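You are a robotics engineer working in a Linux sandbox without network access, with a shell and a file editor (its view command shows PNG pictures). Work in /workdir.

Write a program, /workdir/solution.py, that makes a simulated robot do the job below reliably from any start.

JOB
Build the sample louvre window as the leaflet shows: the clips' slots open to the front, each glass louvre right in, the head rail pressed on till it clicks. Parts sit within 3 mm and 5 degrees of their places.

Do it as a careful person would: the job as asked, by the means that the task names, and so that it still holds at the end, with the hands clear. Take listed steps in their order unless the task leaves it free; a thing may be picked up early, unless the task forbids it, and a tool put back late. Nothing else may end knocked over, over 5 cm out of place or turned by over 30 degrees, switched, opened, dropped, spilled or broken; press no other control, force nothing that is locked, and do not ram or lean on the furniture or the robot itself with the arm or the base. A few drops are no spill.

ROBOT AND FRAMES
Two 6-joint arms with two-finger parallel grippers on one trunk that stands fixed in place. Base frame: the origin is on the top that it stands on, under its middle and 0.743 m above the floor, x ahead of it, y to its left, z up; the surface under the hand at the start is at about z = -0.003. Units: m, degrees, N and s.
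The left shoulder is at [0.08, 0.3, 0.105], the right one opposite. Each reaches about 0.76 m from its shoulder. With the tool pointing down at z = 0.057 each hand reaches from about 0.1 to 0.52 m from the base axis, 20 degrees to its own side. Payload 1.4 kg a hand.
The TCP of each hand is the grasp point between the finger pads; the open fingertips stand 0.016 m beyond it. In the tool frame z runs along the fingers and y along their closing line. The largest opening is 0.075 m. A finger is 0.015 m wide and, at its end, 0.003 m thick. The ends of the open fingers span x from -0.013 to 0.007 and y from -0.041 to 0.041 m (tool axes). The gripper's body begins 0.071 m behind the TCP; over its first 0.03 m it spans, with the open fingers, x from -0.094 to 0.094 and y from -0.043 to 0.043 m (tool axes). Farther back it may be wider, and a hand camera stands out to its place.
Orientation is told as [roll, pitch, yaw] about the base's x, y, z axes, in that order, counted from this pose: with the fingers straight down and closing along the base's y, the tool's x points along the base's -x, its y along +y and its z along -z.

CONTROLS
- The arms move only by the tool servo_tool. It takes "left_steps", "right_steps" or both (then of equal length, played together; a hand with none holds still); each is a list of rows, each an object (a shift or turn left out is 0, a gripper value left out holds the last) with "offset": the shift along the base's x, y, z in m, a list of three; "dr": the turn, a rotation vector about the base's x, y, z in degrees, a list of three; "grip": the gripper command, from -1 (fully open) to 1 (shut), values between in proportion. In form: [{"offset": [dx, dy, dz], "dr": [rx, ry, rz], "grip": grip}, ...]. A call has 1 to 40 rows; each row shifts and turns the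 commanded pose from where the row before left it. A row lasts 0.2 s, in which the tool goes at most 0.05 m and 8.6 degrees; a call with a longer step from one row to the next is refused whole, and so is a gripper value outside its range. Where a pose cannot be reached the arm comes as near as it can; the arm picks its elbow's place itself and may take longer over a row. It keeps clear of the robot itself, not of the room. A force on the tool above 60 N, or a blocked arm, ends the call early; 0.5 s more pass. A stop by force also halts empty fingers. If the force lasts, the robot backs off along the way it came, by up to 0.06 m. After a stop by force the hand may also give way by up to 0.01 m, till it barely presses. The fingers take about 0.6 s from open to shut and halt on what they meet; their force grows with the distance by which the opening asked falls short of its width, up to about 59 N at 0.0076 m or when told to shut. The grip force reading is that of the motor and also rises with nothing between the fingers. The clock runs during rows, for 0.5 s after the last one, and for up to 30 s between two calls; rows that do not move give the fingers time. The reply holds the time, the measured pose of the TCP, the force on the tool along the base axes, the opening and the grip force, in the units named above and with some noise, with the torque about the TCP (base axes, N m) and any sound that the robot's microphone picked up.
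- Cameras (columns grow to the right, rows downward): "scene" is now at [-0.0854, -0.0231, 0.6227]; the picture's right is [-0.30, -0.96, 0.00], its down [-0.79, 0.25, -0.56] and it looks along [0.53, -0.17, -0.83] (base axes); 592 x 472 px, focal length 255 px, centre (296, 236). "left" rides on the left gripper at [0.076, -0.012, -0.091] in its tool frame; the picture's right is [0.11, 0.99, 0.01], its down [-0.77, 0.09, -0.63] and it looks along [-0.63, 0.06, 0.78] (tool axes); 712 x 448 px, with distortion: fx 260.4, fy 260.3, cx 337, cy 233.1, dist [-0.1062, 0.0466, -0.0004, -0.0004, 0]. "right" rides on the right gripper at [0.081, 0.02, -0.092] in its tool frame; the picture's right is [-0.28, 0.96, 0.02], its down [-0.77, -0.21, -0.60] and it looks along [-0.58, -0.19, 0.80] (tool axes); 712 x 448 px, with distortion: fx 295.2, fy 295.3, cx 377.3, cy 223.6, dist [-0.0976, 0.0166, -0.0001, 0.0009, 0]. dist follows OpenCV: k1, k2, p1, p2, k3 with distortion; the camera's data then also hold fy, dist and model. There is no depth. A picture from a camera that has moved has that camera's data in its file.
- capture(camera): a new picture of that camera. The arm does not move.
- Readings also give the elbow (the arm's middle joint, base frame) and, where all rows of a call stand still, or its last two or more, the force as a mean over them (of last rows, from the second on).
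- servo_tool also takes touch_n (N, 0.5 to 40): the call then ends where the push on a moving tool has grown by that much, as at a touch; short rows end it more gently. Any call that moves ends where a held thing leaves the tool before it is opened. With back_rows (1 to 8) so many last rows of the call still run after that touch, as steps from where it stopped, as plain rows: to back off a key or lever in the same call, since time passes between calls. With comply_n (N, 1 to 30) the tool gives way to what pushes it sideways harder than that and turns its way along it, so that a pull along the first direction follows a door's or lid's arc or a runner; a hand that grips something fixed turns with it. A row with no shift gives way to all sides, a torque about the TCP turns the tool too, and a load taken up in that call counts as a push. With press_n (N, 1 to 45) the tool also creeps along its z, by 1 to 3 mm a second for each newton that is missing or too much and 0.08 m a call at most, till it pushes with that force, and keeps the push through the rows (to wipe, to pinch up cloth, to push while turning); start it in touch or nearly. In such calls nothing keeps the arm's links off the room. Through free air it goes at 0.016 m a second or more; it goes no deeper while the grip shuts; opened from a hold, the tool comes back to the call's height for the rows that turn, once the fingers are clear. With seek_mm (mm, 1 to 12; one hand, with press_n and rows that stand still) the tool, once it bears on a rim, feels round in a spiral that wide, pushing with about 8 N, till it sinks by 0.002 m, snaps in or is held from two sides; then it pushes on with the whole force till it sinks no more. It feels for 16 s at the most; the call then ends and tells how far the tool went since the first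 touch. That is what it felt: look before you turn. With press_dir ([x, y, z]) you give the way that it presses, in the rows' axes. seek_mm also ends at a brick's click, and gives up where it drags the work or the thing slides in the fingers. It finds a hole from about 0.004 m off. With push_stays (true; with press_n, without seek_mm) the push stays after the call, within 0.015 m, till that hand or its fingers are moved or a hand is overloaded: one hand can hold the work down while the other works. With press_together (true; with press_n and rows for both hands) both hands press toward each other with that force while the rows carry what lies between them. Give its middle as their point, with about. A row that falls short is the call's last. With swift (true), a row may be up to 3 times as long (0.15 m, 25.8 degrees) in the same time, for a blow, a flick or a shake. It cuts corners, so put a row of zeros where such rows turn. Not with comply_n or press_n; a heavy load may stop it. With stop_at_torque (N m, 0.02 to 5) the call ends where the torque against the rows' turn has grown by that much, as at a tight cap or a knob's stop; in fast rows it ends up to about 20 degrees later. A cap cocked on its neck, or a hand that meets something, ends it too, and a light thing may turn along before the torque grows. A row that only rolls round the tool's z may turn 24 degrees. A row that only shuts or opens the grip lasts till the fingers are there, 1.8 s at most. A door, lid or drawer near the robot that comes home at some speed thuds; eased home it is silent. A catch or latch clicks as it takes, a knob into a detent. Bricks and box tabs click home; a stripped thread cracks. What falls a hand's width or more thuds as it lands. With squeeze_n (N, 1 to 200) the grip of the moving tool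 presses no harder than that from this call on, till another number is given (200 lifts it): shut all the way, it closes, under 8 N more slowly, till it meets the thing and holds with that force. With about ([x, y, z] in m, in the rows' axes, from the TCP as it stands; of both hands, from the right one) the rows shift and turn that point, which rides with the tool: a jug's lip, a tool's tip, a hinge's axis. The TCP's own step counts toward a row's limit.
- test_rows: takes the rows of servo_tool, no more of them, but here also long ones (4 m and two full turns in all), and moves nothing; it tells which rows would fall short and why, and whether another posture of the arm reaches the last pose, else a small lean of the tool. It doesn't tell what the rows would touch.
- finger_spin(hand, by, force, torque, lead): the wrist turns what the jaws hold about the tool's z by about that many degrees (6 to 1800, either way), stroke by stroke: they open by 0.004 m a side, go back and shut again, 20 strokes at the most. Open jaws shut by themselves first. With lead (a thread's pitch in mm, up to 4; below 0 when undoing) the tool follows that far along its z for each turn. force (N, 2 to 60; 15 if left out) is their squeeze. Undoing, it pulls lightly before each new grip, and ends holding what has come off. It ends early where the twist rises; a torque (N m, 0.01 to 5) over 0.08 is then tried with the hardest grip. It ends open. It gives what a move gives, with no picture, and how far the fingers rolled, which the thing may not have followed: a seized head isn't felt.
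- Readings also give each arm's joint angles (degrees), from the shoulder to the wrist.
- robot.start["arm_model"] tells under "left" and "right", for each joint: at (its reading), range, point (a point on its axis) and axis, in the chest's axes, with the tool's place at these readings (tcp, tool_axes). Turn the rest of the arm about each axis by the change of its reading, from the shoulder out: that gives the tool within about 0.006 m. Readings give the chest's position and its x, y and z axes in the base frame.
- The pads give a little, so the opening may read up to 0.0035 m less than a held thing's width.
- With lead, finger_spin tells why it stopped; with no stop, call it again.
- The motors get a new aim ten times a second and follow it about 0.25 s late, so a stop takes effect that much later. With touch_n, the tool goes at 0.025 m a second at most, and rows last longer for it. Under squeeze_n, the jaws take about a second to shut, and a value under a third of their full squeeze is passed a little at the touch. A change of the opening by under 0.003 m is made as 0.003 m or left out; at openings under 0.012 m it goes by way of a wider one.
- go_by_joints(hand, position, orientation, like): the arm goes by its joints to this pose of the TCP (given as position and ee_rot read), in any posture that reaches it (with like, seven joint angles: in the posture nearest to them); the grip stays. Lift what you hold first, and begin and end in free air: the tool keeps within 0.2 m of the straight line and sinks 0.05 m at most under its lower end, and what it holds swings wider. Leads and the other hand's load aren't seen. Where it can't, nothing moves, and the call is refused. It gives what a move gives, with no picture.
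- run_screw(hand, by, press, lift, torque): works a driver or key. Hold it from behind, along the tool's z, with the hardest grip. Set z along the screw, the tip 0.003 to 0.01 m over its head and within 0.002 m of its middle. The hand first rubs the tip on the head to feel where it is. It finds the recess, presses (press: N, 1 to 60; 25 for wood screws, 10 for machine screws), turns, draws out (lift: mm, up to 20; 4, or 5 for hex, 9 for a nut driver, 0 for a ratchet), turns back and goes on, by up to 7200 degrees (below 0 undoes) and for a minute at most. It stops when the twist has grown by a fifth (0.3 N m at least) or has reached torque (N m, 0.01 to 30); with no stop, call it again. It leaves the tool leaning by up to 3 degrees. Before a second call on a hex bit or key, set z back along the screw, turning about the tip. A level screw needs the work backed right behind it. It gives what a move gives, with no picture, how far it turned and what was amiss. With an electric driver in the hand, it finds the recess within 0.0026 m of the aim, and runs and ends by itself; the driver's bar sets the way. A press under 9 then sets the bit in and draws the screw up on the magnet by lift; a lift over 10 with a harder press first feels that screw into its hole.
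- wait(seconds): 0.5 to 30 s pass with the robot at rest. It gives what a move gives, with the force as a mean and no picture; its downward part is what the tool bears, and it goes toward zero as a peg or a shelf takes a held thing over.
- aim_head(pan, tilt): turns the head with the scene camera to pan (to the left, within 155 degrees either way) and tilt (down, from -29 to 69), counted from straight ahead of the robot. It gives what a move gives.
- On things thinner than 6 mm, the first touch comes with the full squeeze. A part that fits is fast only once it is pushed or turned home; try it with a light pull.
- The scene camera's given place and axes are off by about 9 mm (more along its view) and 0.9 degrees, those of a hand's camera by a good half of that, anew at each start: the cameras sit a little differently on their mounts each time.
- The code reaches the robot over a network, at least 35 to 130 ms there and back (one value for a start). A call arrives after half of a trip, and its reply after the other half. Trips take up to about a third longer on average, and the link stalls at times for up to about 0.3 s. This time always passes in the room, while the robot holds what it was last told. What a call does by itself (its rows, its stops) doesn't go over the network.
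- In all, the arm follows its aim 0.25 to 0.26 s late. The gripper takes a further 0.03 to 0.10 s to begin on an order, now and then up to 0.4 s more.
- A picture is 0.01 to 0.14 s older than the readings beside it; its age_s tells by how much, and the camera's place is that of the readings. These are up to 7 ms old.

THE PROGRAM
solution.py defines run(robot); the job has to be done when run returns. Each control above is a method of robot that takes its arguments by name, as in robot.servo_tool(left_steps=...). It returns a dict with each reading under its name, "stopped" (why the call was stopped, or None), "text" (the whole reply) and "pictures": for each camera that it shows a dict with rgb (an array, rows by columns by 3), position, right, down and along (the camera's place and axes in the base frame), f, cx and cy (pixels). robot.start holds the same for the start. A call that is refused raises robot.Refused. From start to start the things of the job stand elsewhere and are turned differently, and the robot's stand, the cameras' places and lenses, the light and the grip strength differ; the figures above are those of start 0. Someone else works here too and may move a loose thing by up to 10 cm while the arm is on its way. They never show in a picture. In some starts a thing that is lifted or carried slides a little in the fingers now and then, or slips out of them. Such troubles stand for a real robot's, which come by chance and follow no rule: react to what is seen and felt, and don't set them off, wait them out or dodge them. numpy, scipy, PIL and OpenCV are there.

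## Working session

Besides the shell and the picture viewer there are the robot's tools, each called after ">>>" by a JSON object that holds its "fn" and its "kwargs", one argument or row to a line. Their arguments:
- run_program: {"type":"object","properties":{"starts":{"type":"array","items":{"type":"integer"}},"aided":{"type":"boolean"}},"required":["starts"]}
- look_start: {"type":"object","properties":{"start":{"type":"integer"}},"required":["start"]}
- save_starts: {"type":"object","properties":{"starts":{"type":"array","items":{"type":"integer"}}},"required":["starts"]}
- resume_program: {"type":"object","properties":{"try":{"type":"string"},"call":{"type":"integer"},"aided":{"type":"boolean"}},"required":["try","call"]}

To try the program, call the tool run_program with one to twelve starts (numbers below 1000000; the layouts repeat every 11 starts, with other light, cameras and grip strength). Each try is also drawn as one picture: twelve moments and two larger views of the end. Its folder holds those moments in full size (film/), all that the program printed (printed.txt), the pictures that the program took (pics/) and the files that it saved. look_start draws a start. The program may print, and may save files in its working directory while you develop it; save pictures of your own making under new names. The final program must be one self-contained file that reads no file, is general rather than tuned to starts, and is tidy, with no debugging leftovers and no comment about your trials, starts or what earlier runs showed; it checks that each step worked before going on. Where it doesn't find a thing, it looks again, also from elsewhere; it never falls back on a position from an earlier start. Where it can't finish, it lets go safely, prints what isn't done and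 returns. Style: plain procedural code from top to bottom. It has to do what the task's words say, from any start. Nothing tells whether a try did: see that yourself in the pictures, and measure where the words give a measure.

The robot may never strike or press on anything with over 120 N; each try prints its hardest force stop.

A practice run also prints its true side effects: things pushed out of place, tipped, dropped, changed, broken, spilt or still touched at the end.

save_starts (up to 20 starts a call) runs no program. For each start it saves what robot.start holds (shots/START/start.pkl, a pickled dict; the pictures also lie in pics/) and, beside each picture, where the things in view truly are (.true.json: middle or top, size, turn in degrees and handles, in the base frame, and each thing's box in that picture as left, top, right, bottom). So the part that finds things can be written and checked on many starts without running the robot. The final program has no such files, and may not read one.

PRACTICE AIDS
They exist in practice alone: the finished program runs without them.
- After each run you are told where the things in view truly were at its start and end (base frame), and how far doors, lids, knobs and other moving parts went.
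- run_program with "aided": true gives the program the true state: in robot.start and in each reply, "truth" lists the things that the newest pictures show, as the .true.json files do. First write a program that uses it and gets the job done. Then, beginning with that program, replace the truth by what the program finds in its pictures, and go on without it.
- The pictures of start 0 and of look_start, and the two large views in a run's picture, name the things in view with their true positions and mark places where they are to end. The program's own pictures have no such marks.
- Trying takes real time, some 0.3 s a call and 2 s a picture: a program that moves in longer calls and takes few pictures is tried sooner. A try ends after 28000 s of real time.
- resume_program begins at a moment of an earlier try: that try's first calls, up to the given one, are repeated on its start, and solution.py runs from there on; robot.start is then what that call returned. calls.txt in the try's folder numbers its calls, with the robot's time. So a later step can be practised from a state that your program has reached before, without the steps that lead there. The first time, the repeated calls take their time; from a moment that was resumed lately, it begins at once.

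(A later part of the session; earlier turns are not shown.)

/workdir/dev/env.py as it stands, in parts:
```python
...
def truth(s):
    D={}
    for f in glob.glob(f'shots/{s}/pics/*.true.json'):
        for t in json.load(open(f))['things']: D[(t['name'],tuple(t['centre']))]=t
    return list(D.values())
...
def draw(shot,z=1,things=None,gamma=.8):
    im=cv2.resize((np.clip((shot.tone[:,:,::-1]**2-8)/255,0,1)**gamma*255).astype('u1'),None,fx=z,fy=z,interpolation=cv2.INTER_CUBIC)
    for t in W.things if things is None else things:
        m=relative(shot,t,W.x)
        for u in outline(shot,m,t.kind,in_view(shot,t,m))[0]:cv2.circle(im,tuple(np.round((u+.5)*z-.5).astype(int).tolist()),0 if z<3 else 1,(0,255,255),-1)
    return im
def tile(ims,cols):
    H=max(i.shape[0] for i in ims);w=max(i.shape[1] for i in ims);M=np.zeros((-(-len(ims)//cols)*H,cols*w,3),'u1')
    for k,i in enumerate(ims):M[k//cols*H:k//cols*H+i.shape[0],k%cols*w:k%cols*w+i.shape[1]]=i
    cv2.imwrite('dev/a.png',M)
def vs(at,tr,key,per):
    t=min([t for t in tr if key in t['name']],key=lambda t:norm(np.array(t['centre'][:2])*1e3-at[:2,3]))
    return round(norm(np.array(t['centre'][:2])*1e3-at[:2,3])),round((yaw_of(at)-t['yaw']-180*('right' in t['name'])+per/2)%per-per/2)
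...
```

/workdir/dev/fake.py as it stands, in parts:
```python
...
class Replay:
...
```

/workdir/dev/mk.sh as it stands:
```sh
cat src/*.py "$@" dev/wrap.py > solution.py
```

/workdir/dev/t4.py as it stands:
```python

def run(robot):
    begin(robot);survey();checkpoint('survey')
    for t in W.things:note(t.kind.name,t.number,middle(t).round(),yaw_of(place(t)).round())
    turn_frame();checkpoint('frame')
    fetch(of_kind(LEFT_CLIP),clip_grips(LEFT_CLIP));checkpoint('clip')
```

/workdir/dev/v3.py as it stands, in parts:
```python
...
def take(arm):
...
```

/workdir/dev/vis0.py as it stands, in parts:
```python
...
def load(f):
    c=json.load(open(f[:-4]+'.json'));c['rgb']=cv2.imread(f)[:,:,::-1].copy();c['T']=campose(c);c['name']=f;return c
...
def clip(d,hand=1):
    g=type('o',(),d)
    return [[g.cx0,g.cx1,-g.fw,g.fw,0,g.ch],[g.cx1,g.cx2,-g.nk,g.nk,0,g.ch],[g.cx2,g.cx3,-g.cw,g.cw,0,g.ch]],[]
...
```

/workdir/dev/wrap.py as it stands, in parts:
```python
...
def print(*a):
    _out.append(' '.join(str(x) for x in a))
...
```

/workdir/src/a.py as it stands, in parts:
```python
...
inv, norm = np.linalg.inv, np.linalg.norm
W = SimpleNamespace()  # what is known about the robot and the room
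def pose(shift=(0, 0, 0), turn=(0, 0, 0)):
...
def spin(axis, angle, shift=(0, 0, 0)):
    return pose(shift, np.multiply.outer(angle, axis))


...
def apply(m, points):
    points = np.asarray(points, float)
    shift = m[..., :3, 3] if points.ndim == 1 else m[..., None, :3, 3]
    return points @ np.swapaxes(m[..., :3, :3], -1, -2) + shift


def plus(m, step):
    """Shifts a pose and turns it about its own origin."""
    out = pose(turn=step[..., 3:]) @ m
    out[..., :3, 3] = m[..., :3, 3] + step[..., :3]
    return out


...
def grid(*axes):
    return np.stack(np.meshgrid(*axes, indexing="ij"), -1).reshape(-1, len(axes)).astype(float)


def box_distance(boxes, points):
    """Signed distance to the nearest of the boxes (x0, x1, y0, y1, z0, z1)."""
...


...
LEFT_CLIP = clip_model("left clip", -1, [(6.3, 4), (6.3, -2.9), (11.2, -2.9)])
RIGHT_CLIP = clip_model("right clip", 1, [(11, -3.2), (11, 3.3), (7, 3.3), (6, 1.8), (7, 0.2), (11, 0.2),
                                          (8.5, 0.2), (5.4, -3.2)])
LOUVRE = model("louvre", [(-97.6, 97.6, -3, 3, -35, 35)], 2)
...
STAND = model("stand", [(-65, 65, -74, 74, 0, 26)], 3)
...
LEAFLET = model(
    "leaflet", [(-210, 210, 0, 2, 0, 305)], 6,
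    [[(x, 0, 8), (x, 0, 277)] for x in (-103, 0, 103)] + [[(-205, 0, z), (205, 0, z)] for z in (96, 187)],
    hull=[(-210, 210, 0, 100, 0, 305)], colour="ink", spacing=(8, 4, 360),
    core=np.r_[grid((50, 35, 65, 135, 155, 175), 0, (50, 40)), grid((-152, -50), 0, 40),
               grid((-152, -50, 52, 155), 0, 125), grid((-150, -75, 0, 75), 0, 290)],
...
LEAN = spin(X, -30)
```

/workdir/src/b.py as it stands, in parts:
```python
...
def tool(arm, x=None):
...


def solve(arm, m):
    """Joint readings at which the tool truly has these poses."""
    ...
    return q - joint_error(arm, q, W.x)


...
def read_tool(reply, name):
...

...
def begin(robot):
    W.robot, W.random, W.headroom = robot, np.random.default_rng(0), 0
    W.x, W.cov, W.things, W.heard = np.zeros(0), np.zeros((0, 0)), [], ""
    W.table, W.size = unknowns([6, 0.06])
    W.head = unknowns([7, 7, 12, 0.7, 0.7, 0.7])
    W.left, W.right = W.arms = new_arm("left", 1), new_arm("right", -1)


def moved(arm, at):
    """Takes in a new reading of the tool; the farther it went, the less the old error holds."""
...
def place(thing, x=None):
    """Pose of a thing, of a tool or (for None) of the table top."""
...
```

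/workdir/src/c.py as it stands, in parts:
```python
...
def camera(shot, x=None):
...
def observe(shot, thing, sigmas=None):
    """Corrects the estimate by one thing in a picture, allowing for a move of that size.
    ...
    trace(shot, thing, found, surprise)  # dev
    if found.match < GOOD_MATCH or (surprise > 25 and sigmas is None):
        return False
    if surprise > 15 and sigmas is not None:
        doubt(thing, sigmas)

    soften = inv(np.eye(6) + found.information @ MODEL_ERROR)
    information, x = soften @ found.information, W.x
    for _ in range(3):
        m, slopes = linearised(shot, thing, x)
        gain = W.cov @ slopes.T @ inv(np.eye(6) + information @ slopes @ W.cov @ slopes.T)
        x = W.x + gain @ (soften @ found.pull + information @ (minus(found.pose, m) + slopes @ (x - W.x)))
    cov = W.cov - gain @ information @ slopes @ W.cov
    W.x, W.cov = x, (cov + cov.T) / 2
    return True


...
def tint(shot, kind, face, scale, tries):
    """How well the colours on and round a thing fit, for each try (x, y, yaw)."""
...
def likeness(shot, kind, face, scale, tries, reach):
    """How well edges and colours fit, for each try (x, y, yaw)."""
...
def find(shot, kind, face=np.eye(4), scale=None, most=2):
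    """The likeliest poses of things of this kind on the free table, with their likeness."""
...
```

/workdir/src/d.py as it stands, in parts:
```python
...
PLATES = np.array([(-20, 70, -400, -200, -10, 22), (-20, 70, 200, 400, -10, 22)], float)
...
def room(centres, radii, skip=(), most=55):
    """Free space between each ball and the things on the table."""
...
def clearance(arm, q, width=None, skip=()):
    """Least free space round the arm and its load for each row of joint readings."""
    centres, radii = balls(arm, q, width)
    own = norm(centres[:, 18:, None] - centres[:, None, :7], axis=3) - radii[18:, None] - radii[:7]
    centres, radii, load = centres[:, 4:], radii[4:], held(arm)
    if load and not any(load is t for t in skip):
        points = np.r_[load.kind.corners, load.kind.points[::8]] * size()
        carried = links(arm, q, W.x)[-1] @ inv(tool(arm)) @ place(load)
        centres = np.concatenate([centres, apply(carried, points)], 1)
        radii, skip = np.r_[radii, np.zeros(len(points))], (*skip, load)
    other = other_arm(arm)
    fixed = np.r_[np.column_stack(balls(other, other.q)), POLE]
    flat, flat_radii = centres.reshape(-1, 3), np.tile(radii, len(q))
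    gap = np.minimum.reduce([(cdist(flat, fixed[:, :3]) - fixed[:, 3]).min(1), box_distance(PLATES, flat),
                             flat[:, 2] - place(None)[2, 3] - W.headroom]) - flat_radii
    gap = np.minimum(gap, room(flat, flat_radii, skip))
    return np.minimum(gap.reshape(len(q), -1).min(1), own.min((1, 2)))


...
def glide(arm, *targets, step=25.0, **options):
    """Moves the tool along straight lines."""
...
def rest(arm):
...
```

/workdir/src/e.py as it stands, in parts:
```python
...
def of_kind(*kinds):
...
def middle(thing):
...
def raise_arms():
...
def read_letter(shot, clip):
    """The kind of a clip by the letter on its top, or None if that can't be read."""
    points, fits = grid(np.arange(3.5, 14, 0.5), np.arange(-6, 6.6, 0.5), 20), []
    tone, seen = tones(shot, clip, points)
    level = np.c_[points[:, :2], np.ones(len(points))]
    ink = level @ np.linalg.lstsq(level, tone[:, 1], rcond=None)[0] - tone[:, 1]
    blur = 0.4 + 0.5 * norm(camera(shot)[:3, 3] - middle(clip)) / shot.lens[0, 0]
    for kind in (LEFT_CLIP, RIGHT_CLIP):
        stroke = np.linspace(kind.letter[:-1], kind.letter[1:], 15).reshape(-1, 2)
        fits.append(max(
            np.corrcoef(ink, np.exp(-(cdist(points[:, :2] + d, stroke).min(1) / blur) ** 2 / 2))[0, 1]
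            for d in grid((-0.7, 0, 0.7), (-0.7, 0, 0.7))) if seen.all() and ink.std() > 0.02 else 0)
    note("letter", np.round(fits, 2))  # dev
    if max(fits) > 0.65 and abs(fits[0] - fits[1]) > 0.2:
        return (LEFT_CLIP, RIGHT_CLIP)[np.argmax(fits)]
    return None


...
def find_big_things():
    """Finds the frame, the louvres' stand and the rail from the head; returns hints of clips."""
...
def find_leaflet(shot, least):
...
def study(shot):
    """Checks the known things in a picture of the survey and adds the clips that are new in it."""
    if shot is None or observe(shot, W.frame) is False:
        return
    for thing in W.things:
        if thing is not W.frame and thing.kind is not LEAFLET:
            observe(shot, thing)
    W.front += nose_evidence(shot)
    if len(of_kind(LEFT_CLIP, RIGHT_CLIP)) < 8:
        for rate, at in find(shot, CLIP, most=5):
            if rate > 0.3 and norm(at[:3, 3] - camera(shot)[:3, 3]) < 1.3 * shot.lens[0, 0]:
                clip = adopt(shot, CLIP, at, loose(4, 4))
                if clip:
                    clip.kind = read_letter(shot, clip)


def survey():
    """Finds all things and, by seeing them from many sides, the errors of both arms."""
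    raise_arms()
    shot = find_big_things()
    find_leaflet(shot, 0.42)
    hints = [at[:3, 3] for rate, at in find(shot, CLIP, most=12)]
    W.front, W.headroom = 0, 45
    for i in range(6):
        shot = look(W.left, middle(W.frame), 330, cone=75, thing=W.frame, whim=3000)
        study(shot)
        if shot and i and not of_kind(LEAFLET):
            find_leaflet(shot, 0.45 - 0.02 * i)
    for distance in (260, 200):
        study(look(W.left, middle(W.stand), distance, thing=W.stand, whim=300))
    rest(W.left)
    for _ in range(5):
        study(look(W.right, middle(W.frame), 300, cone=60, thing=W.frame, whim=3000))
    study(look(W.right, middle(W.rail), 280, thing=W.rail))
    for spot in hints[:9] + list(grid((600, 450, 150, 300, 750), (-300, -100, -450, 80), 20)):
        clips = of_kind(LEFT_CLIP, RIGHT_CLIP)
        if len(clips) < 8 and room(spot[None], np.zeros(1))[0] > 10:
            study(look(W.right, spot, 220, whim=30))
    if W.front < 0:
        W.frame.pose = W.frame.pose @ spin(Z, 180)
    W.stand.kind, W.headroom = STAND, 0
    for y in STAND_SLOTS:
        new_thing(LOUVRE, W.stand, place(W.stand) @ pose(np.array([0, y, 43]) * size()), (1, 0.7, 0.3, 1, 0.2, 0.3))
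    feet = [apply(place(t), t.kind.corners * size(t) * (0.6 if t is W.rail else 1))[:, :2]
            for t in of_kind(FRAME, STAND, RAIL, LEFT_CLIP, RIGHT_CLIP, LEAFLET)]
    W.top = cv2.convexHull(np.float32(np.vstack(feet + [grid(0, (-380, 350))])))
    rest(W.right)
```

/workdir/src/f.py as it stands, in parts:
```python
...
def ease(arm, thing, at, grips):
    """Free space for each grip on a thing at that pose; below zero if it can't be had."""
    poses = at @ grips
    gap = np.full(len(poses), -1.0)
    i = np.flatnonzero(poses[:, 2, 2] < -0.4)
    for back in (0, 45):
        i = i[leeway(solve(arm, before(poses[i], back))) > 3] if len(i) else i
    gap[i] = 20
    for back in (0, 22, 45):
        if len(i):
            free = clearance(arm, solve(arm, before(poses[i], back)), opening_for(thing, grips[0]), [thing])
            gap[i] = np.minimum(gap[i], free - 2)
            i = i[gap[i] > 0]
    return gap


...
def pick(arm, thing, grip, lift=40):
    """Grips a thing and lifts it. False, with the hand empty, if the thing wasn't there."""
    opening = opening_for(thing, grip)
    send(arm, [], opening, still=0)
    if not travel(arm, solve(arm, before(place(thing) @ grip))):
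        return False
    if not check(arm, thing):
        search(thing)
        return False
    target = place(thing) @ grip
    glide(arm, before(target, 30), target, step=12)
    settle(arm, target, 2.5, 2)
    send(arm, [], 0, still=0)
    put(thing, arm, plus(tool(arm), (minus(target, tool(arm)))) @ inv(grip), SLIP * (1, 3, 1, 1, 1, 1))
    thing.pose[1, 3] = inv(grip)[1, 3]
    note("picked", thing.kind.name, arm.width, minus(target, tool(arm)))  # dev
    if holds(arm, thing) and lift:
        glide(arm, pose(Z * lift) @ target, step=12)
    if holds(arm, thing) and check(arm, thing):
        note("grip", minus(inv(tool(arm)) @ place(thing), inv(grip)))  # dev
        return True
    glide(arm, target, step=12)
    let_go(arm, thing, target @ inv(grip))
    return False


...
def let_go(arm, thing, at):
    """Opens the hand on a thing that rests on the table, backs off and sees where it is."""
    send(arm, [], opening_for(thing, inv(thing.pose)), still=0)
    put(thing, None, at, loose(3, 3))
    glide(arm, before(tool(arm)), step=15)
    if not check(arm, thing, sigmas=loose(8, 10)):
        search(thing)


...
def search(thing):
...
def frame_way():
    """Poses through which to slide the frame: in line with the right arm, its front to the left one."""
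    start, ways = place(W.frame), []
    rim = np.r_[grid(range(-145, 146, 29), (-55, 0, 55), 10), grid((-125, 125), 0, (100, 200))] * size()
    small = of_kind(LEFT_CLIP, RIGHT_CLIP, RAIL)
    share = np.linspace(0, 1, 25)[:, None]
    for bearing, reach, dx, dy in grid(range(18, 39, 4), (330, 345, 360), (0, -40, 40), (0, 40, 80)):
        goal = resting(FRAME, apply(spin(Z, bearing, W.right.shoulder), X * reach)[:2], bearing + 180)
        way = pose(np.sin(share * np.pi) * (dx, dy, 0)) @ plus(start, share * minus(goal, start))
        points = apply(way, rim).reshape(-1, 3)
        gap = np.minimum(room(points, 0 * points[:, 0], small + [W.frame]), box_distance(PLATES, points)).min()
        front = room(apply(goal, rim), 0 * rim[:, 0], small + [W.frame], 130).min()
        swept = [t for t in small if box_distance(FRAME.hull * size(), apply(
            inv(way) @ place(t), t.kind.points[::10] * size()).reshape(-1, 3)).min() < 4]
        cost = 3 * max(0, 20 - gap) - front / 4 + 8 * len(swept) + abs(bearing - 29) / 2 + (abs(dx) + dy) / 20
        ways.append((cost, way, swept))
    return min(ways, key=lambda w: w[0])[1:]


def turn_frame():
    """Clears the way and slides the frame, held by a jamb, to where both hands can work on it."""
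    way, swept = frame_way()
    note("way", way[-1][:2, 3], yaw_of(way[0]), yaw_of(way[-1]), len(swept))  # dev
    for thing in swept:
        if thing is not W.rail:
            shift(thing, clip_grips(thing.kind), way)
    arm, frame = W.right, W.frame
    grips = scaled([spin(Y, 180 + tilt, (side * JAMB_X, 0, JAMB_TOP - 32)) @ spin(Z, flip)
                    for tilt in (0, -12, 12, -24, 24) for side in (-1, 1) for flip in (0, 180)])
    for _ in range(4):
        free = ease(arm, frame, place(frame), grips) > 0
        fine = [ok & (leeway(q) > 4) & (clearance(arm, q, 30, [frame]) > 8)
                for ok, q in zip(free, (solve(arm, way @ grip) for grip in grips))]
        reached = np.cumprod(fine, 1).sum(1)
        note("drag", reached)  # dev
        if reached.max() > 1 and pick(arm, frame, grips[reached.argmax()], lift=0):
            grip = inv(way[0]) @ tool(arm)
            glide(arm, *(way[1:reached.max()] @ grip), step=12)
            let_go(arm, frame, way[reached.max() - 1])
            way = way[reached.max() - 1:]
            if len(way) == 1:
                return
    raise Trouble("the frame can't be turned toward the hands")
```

```bash
cd /workdir; cat >> dev/env.py <<'E'
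def loosen():
    "replay that only follows the log's pictures"
    def skip(until):
        R=W.robot
        while len(R.log)<len(R.all) and R.all[len(R.log)][0] not in until:
            r=R.all[len(R.log)][2];R.log.append(0)
            for each in W.arms:moved(each,read_tool(r,each.name));each.width=r[each.name+'_width']*1e3
        if len(R.log)>=len(R.all):raise End
    def look(arm,*a,**k):
        skip(['capture']);n=W.robot.all[len(W.robot.log)][1]['camera'];return take(getattr(W,n,None))
    globals().update(look=look,rest=lambda a:0,raise_arms=lambda:skip(['aim_head']))
E
cat > dev/v5.py <<'E'
exec(open('dev/env.py').read());loosen()
def note(*a):pass
ims=[]
for d,s in(('012',22),('012',32),('011',26)):
    begin(Replay(f'{d}_start{s}'));tr=truth(s);raise_arms();find_big_things();W.front=0;o=[s]
    t=[t for t in tr if t['name']=='leaflet'][0];k=t['size'][0]/.421;p=apply(pose([*np.array(t['centre'][:2])*1e3,0],[0,0,t['yaw']]),(0,-95.5*k,0))
    for i in range(6):
        sh=look(0);observe(sh,W.frame);observe(sh,W.stand);observe(sh,W.rail)
        r=max([(a,k,b) for k in(.92,.96,1,1.04,1.08) for a,b in find(sh,LEAFLET,LEAN,k,1)],key=lambda r:r[0])
        T=np.array([*p[:2],t['yaw']])+np.random.normal(size=(500,3))*[8,8,1];l=likeness(sh,LEAFLET,LEAN,k,T,2.5);j=l.argmax()
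        o+=[f"{r[0]:.2f}{vs(r[2]@inv(LEAN)@pose((0,96,0)),tr,'leaf',360)} true {l[j]:.2f} tint {tint(sh,LEAFLET,LEAN,k,T[[j]])[0]:.2f};"]
        if s!=26:ims.append(cv2.resize(draw(sh),None,fx=.45,fy=.45,interpolation=cv2.INTER_AREA))
    print(*o)
tops=pickle.load(open('dev/tops.pkl','rb'))
for k in 'lr':
    a=np.mean([t[3][:,:,1]**2/np.median(t[3][20:70,20:76,1])**2 for t in tops if t[0]==k and t[1]<280 and t[3].min()>0],0)
    if k=='r':
        print('   ',' '.join(f'{y:4.1f}' for y in np.arange(-4.5,5.3,.75)))
        for x in np.arange(4.5,13,.75):print(x,' '.join(f'{(1-a[int((x+2)*4),int((y+12)*4)])*10:.0f}' for y in np.arange(-4.5,5.3,.75)))
tile(ims,4)
E
python dev/v5.py
```

```text
22 0.30(102, 4) true 0.32 tint 0.52; 0.35(204, -29) true 0.24 tint 0.38; 0.22(537, -4) true 0.10 tint 0.26; 0.27(97, -20) true 0.21 tint 0.37; 0.31(216, -28) true 0.28 tint 0.48; 0.27(486, -104) true 0.15 tint 0.25;
32 0.19(280, -22) true 0.16 tint 0.42; 0.37(204, -35) true 0.31 tint 0.64; 0.38(369, -40) true 0.06 tint 0.10; 0.35(376, -2) true 0.29 tint 0.41; 0.22(396, -21) true 0.06 tint 0.08; 0.31(101, -16) true 0.24 tint 0.40;
26 0.28(327, -29) true 0.10 tint 0.24; 0.32(467, -92) true 0.29 tint 0.51; 0.25(316, -28) true 0.10 tint 0.24; 0.35(437, -88) true 0.20 tint 0.40; 0.36(265, -26) true 0.35 tint 0.61; 0.21(484, -93) true 0.11 tint 0.28;
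    -4.5 -3.8 -3.0 -2.2 -1.5 -0.8  0.0  0.8  1.5  2.2  3.0  3.8  4.5  5.2
4.5 -0 -0 0 0 0 0 -0 -0 -0 0 1 0 0 -0
5.25 -0 0 1 3 3 2 1 -0 0 1 2 1 0 -0
6.0 -0 1 4 5 5 4 2 1 2 4 4 2 0 -0
6.75 0 3 4 4 3 4 4 4 4 4 3 1 -0 -0
7.5 1 3 4 1 1 3 5 5 4 2 1 0 -0 -0
8.25 1 3 3 0 -0 2 4 4 1 0 -0 -0 -0 -0
9.0 1 3 3 0 -0 2 4 2 0 -0 -0 -0 -0 -0
9.75 1 3 3 1 1 2 4 3 1 1 1 0 -0 -0
10.5 1 4 5 4 4 4 5 5 4 4 3 1 0 -0
11.25 1 3 5 5 5 5 5 5 5 5 4 2 0 -0
12.0 0 1 2 2 2 2 2 2 2 2 2 1 -0 -0
12.75 -0 -0 -0 0 0 0 0 0 0 0 0 -0 -0 -0
```

View /workdir/dev/a.png

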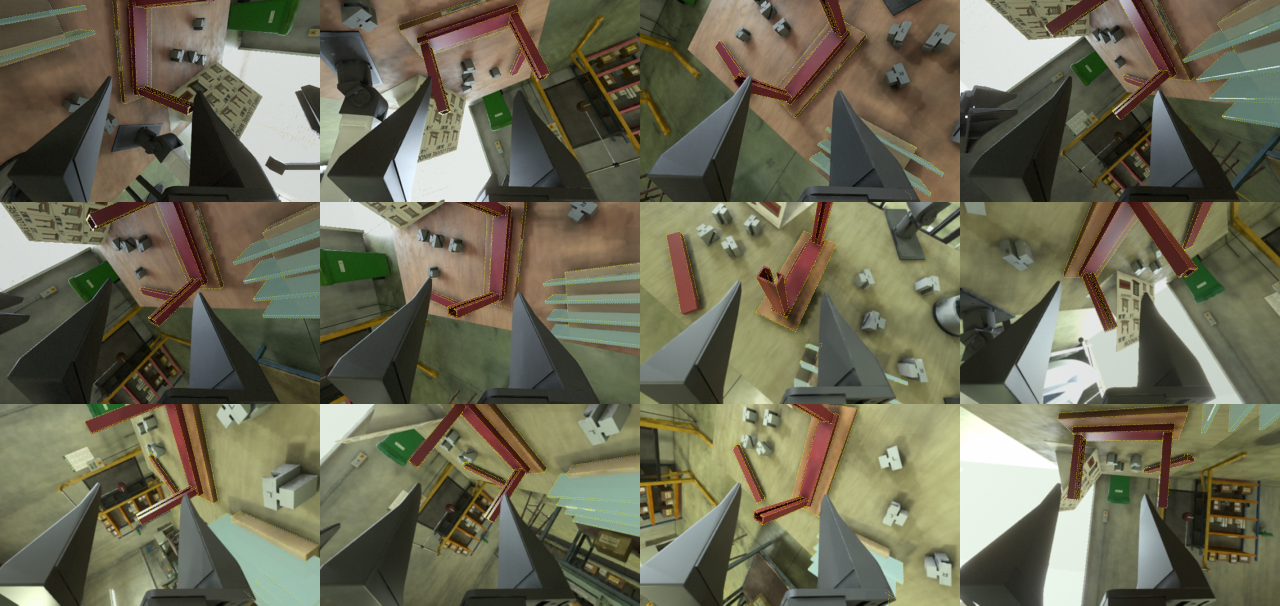

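```bash
cd /workdir; python - <<'E'
def sub(f,*prs):
    s=open(f).read()
    for a,b in zip(prs[::2],prs[1::2]):
        assert a in s,a
        s=s.replace(a,b)
    open(f,'w').write(s)
open('dev/ed.py','w').write('''def sub(f,*prs):
    f='/workdir/'+(f if '/' in f else f'src/{f}.py');s=open(f).read()
    for a,b in zip(prs[::2],prs[1::2]):
        assert a in s,a
        s=s.replace(a,b)
    open(f,'w').write(s)
def fn(f,*codes):
    "replace top-level functions by name (or append)"
    import re
    f=f'/workdir/src/{f}.py';s=open(f).read()
    for c in codes:
        c=c.strip('\\n')+'\\n';ns=[n for n in re.findall(r'^def (\\w+)',c,re.M) if re.search(rf'^def {n}\\(',s,re.M)]
        pat=lambda n:rf'^def {n}\\(.*\\n(?:(?:[ ].*)?\\n)*?(?=\\n*(?:^\\S|\\Z))'
        for n in ns[1:]:s=re.sub('\\n\\n'+pat(n),'',s,count=1,flags=re.M)
        s=re.sub(pat(ns[0]),lambda m:c,s,count=1,flags=re.M) if ns else s+'\\n\\n'+c
    open(f,'w').write(s)
''')
exec(open('dev/ed.py').read())
sub('a',"""[(11, -3.2), (11, 3.3), (7, 3.3), (6, 1.8), (7, 0.2), (11, 0.2),
                                          (8.5, 0.2), (5.4, -3.2)]""","""[(11, 3.3), (11, -3.3), (7, -3.3), (6, -1.8), (7, 0.2), (11, 0.2),
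                                          (7.8, 0.2), (5.9, 3.2)]""")
sub('b',"W.robot, W.random, W.headroom = robot, np.random.default_rng(0), 0","W.robot, W.random, W.unseen = robot, np.random.default_rng(0), 290")
sub('d',"    gap = np.minimum.reduce([(cdist(flat, fixed[:, :3]) - fixed[:, 3]).min(1), box_distance(PLATES, flat),","    boxes = np.r_[PLATES, [(W.unseen / 1.6, 1000, -1000, 1000, -100, W.unseen)]]\n    gap = np.minimum.reduce([(cdist(flat, fixed[:, :3]) - fixed[:, 3]).min(1), box_distance(boxes, flat),"," - W.headroom","")
sub('e',"""    W.front, W.headroom = 0, 45
    for i in range(6):
        shot = look(W.left, middle(W.frame), 330, cone=75, thing=W.frame, whim=3000)
        study(shot)
        if shot and i and not of_kind(LEAFLET):
            find_leaflet(shot, 0.45 - 0.02 * i)
""","""    W.front = 0
    for _ in range(3):
        study(look(W.right, middle(W.frame), 380, cone=50, thing=W.frame, whim=3000))
    for i, (x, y, dx) in enumerate(grid((430, 300, 600), (-520, -400), (0.5, 0.1))):
        shot = None if of_kind(LEAFLET) else look(W.right, (x, y, 100), 520, (dx, 1, 0.8), 25)
        if shot:
            study(shot)
            find_leaflet(shot, 0.45 - 0.015 * i)
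    rest(W.right)
    W.unseen = 50
    for _ in range(5):
        study(look(W.left, middle(W.frame), 320, cone=65, thing=W.frame, whim=3000))
""","    for _ in range(5):\n        study(look(W.right","    for _ in range(3):\n        study(look(W.right","W.stand.kind, W.headroom = STAND, 0","W.stand.kind, W.unseen = STAND, -50",
"""            if rate > 0.3 and norm(at[:3, 3] - camera(shot)[:3, 3]) < 1.3 * shot.lens[0, 0]:""",
"""            close = norm(at[:3, 3] - camera(shot)[:3, 3]) < 1.3 * shot.lens[0, 0]
            if rate > 0.3 and close and room(at[None, :3, 3], np.zeros(1))[0] > 10:""","max(fits) > 0.65 and abs(fits[0] - fits[1]) > 0.2","max(fits) > 0.72 and abs(fits[0] - fits[1]) > 0.17")
fn('f','''
def before(arm, m, distance=45):
    """Where the tool stands before it goes in to grip; high up, the wrist has to lean outward."""
    m = pose(Z * distance / 2) @ m @ pose(-Z * distance * 0.7)
    for _ in range(distance // 15):
        q = solve(arm, m)
        lean = np.clip(q[..., 3:4] - 82, 0, 8) * -0.8
        m = plus(m, np.concatenate([0 * q[..., :3], apply(spin(Z, q[..., 0]), Y) * lean], -1))
    return m
''')
sub('f',"before(poses[i]","before(arm, poses[i]","before(place(thing) @","before(arm, place(thing) @","before(target, 30), target","before(arm, target, 22), target","glide(arm, before(tool(arm)), step=15)","glide(arm, before(arm, tool(arm), 22), before(arm, tool(arm)), step=15)",
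"for tilt in (0, -12, 12, -24, 24)","for tilt in (0, -7, 7, -15, 15, -25, 25)","JAMB_TOP - 32","JAMB_TOP - 40","- front / 4 +","- front / 7 +")
E
sh dev/mk.sh dev/t4.py; python -c "import solution"
```

```text
(no output)
```

>>> {"fn": "run_program", "kwargs": {
  "starts": [22,32],
  "aided": true
}}

```text
start 22: the program ran to its end; ended at 163 s after 66 calls; force stops 0; side effects: lv left1 is still touched; picture: runs/013_start22/film.png
truly, at the start (base frame, m): louvre frame middle [0.321, -0.163, 0.094], turned -155.0 degrees; left blade clip middle [0.518, -0.406, 0.016], turned -76.0 degrees; right blade clip middle [0.069, -0.081, 0.016], turned 124.0 degrees; glass louvre middle [0.33, 0.125, 0.038], turned 129.0 degrees; left blade clip middle [0.12, -0.133, 0.016], turned 130.0 degrees; right blade clip middle [0.395, -0.431, 0.016], turned -87.0 degrees; glass louvre middle [0.301, 0.102, 0.038], turned 129.0 degrees; left blade clip middle [0.107, 0.095, 0.016], turned -42.0 degrees; right blade clip middle [0.165, -0.047, 0.016], turned -6.0 degrees; glass louvre middle [0.273, 0.079, 0.038], turned 129.0 degrees; left blade clip middle [0.415, -0.51, 0.016], turned 135.0 degrees; right blade clip middle [0.367, -0.327, 0.016], turned 93.0 degrees; glass louvre middle [0.245, 0.056, 0.038], turned 129.0 degrees; head rail middle [0.605, -0.337, 0.009], turned 111.0 degrees; blade stand middle [0.287, 0.09, 0.009], turned 129.0 degrees; leaflet middle [0.264, -0.601, 0.129], turned 128.0 degrees
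truly, at the end (base frame, m): louvre frame middle [0.362, -0.171, 0.094], turned -157.0 degrees; left blade clip middle [0.518, -0.406, 0.016], turned -76.0 degrees; right blade clip middle [0.069, -0.081, 0.016], turned 124.0 degrees; glass louvre middle [0.33, 0.125, 0.038], turned 129.0 degrees; left blade clip middle [0.235, -0.381, 0.056], turned 120.0 degrees; right blade clip middle [0.395, -0.431, 0.016], turned -87.0 degrees; glass louvre middle [0.301, 0.102, 0.038], turned 129.0 degrees; left blade clip middle [0.107, 0.095, 0.016], turned -42.0 degrees; right blade clip middle [0.165, -0.047, 0.016], turned -6.0 degrees; glass louvre middle [0.273, 0.079, 0.038], turned 129.0 degrees; left blade clip middle [0.415, -0.51, 0.016], turned 135.0 degrees; right blade clip middle [0.367, -0.327, 0.016], turned 93.0 degrees; glass louvre middle [0.245, 0.056, 0.038], turned 129.0 degrees; head rail middle [0.605, -0.337, 0.009], turned 111.0 degrees; leaflet middle [0.261, -0.606, 0.129], turned 129.0 degrees; blade stand middle [0.287, 0.09, 0.009], turned 129.0 degrees

start 32: the program ran to its end; ended at 169 s after 64 calls; force stops 0; side effects: the hand isn't clear of lv frame; picture: runs/013_start32/film.png
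truly, at the start (base frame, m): louvre frame middle [0.426, -0.134, 0.099], turned 63.0 degrees; left blade clip middle [0.666, -0.35, 0.016], turned -27.0 degrees; right blade clip middle [0.703, -0.272, 0.016], turned -43.0 degrees; glass louvre middle [0.374, 0.205, 0.039], turned 157.0 degrees; left blade clip middle [0.243, 0.011, 0.016], turned -24.0 degrees; right blade clip middle [0.178, 0.122, 0.016], turned 0.0 degrees; glass louvre middle [0.359, 0.169, 0.039], turned 157.0 degrees; left blade clip middle [0.064, -0.09, 0.016], turned 166.0 degrees; right blade clip middle [0.626, -0.221, 0.016], turned 28.0 degrees; glass louvre middle [0.343, 0.133, 0.039], turned 157.0 degrees; left blade clip middle [0.249, -0.111, 0.016], turned -171.0 degrees; right blade clip middle [0.565, -0.303, 0.016], turned 152.0 degrees; glass louvre middle [0.328, 0.097, 0.039], turned 157.0 degrees; head rail middle [0.751, -0.153, 0.008], turned 112.0 degrees; blade stand middle [0.351, 0.151, 0.009], turned 157.0 degrees; leaflet middle [0.568, -0.527, 0.127], turned 134.0 degrees
truly, at the end (base frame, m): louvre frame middle [0.435, -0.148, 0.099], turned 76.0 degrees; left blade clip middle [0.666, -0.35, 0.016], turned -27.0 degrees; right blade clip middle [0.703, -0.272, 0.016], turned -43.0 degrees; glass louvre middle [0.374, 0.205, 0.039], turned 157.0 degrees; left blade clip middle [0.243, 0.011, 0.016], turned -24.0 degrees; right blade clip middle [0.178, 0.122, 0.016], turned 0.0 degrees; glass louvre middle [0.359, 0.169, 0.039], turned 157.0 degrees; left blade clip middle [0.064, -0.09, 0.016], turned 166.0 degrees; right blade clip middle [0.626, -0.221, 0.016], turned 28.0 degrees; glass louvre middle [0.343, 0.133, 0.039], turned 157.0 degrees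; left blade clip middle [0.122, 0.014, 0.016], turned -81.0 degrees; right blade clip middle [0.565, -0.303, 0.016], turned 152.0 degrees; glass louvre middle [0.328, 0.097, 0.039], turned 157.0 degrees; head rail middle [0.751, -0.153, 0.008], turned 112.0 degrees; blade stand middle [0.351, 0.151, 0.009], turned 157.0 degrees; leaflet middle [0.56, -0.557, 0.127], turned 138.0 degrees
```

```bash
cd /workdir; for s in 22 32; do f=runs/013_start$s/out.txt; grep letter $f | cut -d' ' -f5- | uniq | tr '\n' ' '; echo; grep -v -e '#' -e nose -e letter -e 'louvre 1' $f | tail -40; done
```

```text
[0.56 0.87] [0 0] [0.58 0.84] [0.83 0.62] [0.86 0.63] [0.61 0.88] [0.88 0.65] [0 0] [0.87 0.63] [0.57 0.91] 
  @33 CHECKPOINT survey
  @33 frame 80 [ 324. -161.   94.] -155.0
  @33 stand 86 [289.  92.  10.] 129.0
  @33 head rail 92 [ 608. -334.   10.] 111.0
  @33 right clip 98 [167. -46.  17.] 174.0
  @33 right clip 104 [ 72. -80.  17.] -56.0
  @33 left clip 110 [109.  97.  17.] -42.0
  @33 left clip 116 [ 123. -132.   17.] 131.0
  @33 right clip 122 [ 371. -325.   17.] -87.0
  @33 left clip 128 [ 522. -404.   17.] -76.0
  @33 left clip 134 [ 419. -507.   17.] 135.0
  @33 right clip 140 [ 399. -429.   17.] 94.0
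  @33 way [ 379.88 -170.76] -154.92628896673017 -158.0 0
  @33 drag [ 0  0  0 25  0  0  0  0  0  0  0 25  0  0  0  0  0 23  0 25  0  0  0  0  0 25  0 25]
  @38 picked frame 28.8 [ 0.59  0.51 -1.13  0.09  0.17 -0.13]
  @39 grip [ 0.46  0.94  0.48 -0.14 -0.07  0.29]
  @43 CHECKPOINT frame
  @43 shift left clip 116 right [ 123.47 -132.29   17.57] [ 240. -380.] 119.99999999999999
  @48 picked left clip 41.8 [ 1.13  0.1  -1.17 -0.12  0.07  0.06]
  @50 grip [-0.06  0.83  0.84  0.36 -0.15 -0.02]
  @64 picked left clip 41.8 [ 0.83 -0.27  2.75 -0.13 -0.07 -0.16]
  @66 grip [-3.76  0.49  0.55  0.59  3.15  0.74]
  @66 CHECKPOINT clip
cpu 36 real 171 calls 67
[0.85 0.63] [0.8  0.59] [0 0] [0.56 0.92] [0.53 0.89] [0.87 0.65] [0.54 0.92] [0.56 0.94] [0.87 0.65] 
  @38 CHECKPOINT survey
  @38 frame 80 [ 426. -128.  104.] 63.0
  @38 stand 86 [346. 156.  14.] 158.0
  @38 head rail 92 [ 751. -141.   13.] 113.0
  @38 left clip 98 [ 248. -107.   21.] -170.0
  @38 left clip 104 [241.  14.  21.] -23.0
  @38 right clip 110 [ 706. -265.   21.] 137.0
  @38 right clip 116 [174. 124.  21.] -179.0
  @38 left clip 122 [ 63. -89.  21.] 167.0
  @38 right clip 128 [ 628. -213.   21.] -151.0
  @38 right clip 134 [ 568. -295.   20.] -27.0
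  @38 left clip 140 [ 670. -340.   21.] -26.0
  @38 way [ 365.97 -176.38] 63.43702132809556 -158.00000000000003 1
  @38 shift left clip 98 right [ 247.93 -106.89   20.98] [120.  20.] -80.00000000000003
  @44 picked left clip 34.1 [ 0.8  -0.52 -0.22  0.01  0.09  0.09]
  @46 grip [0.04 0.43 0.79 0.32 0.18 0.63]
  @53 drag [0 0 0 0 1 0 0 0 0 0 0 0 3 4 0 0 0 0 0 0 4 4 0 0 0 0 0 0]
  @59 picked frame 30.700000000000003 [ 1.12  0.3   1.74 -0.1  -0.44  0.08]
  @60 grip [ 2.15  0.89 -2.32 -0.26  0.46 -0.24]
  @64 drag [0 0 0 0 0 0 0 0 0 0 0 0 0 1 0 0 0 0 0 0 1 1 0 0 0 0 0 0]
  @64 drag [0 0 0 0 0 0 0 0 0 0 0 0 0 1 0 0 0 0 0 0 1 1 0 0 0 0 0 0]
  @64 drag [0 0 0 0 0 0 0 0 0 0 0 0 0 1 0 0 0 0 0 0 1 1 0 0 0 0 0 0]
Traceback (most recent call last):
  File "solution.py", line 1223, in run
    try:_run(L)
        ~~~~^^^
  File "solution.py", line 1195, in run
    turn_frame();checkpoint('frame')
    ~~~~~~~~~~^^
  File "solution.py", line 1190, in turn_frame
    raise Trouble("the frame can't be turned toward the hands")
<run_path>.Trouble: the frame can't be turned toward the hands

cpu 33 real 154 calls 65
```

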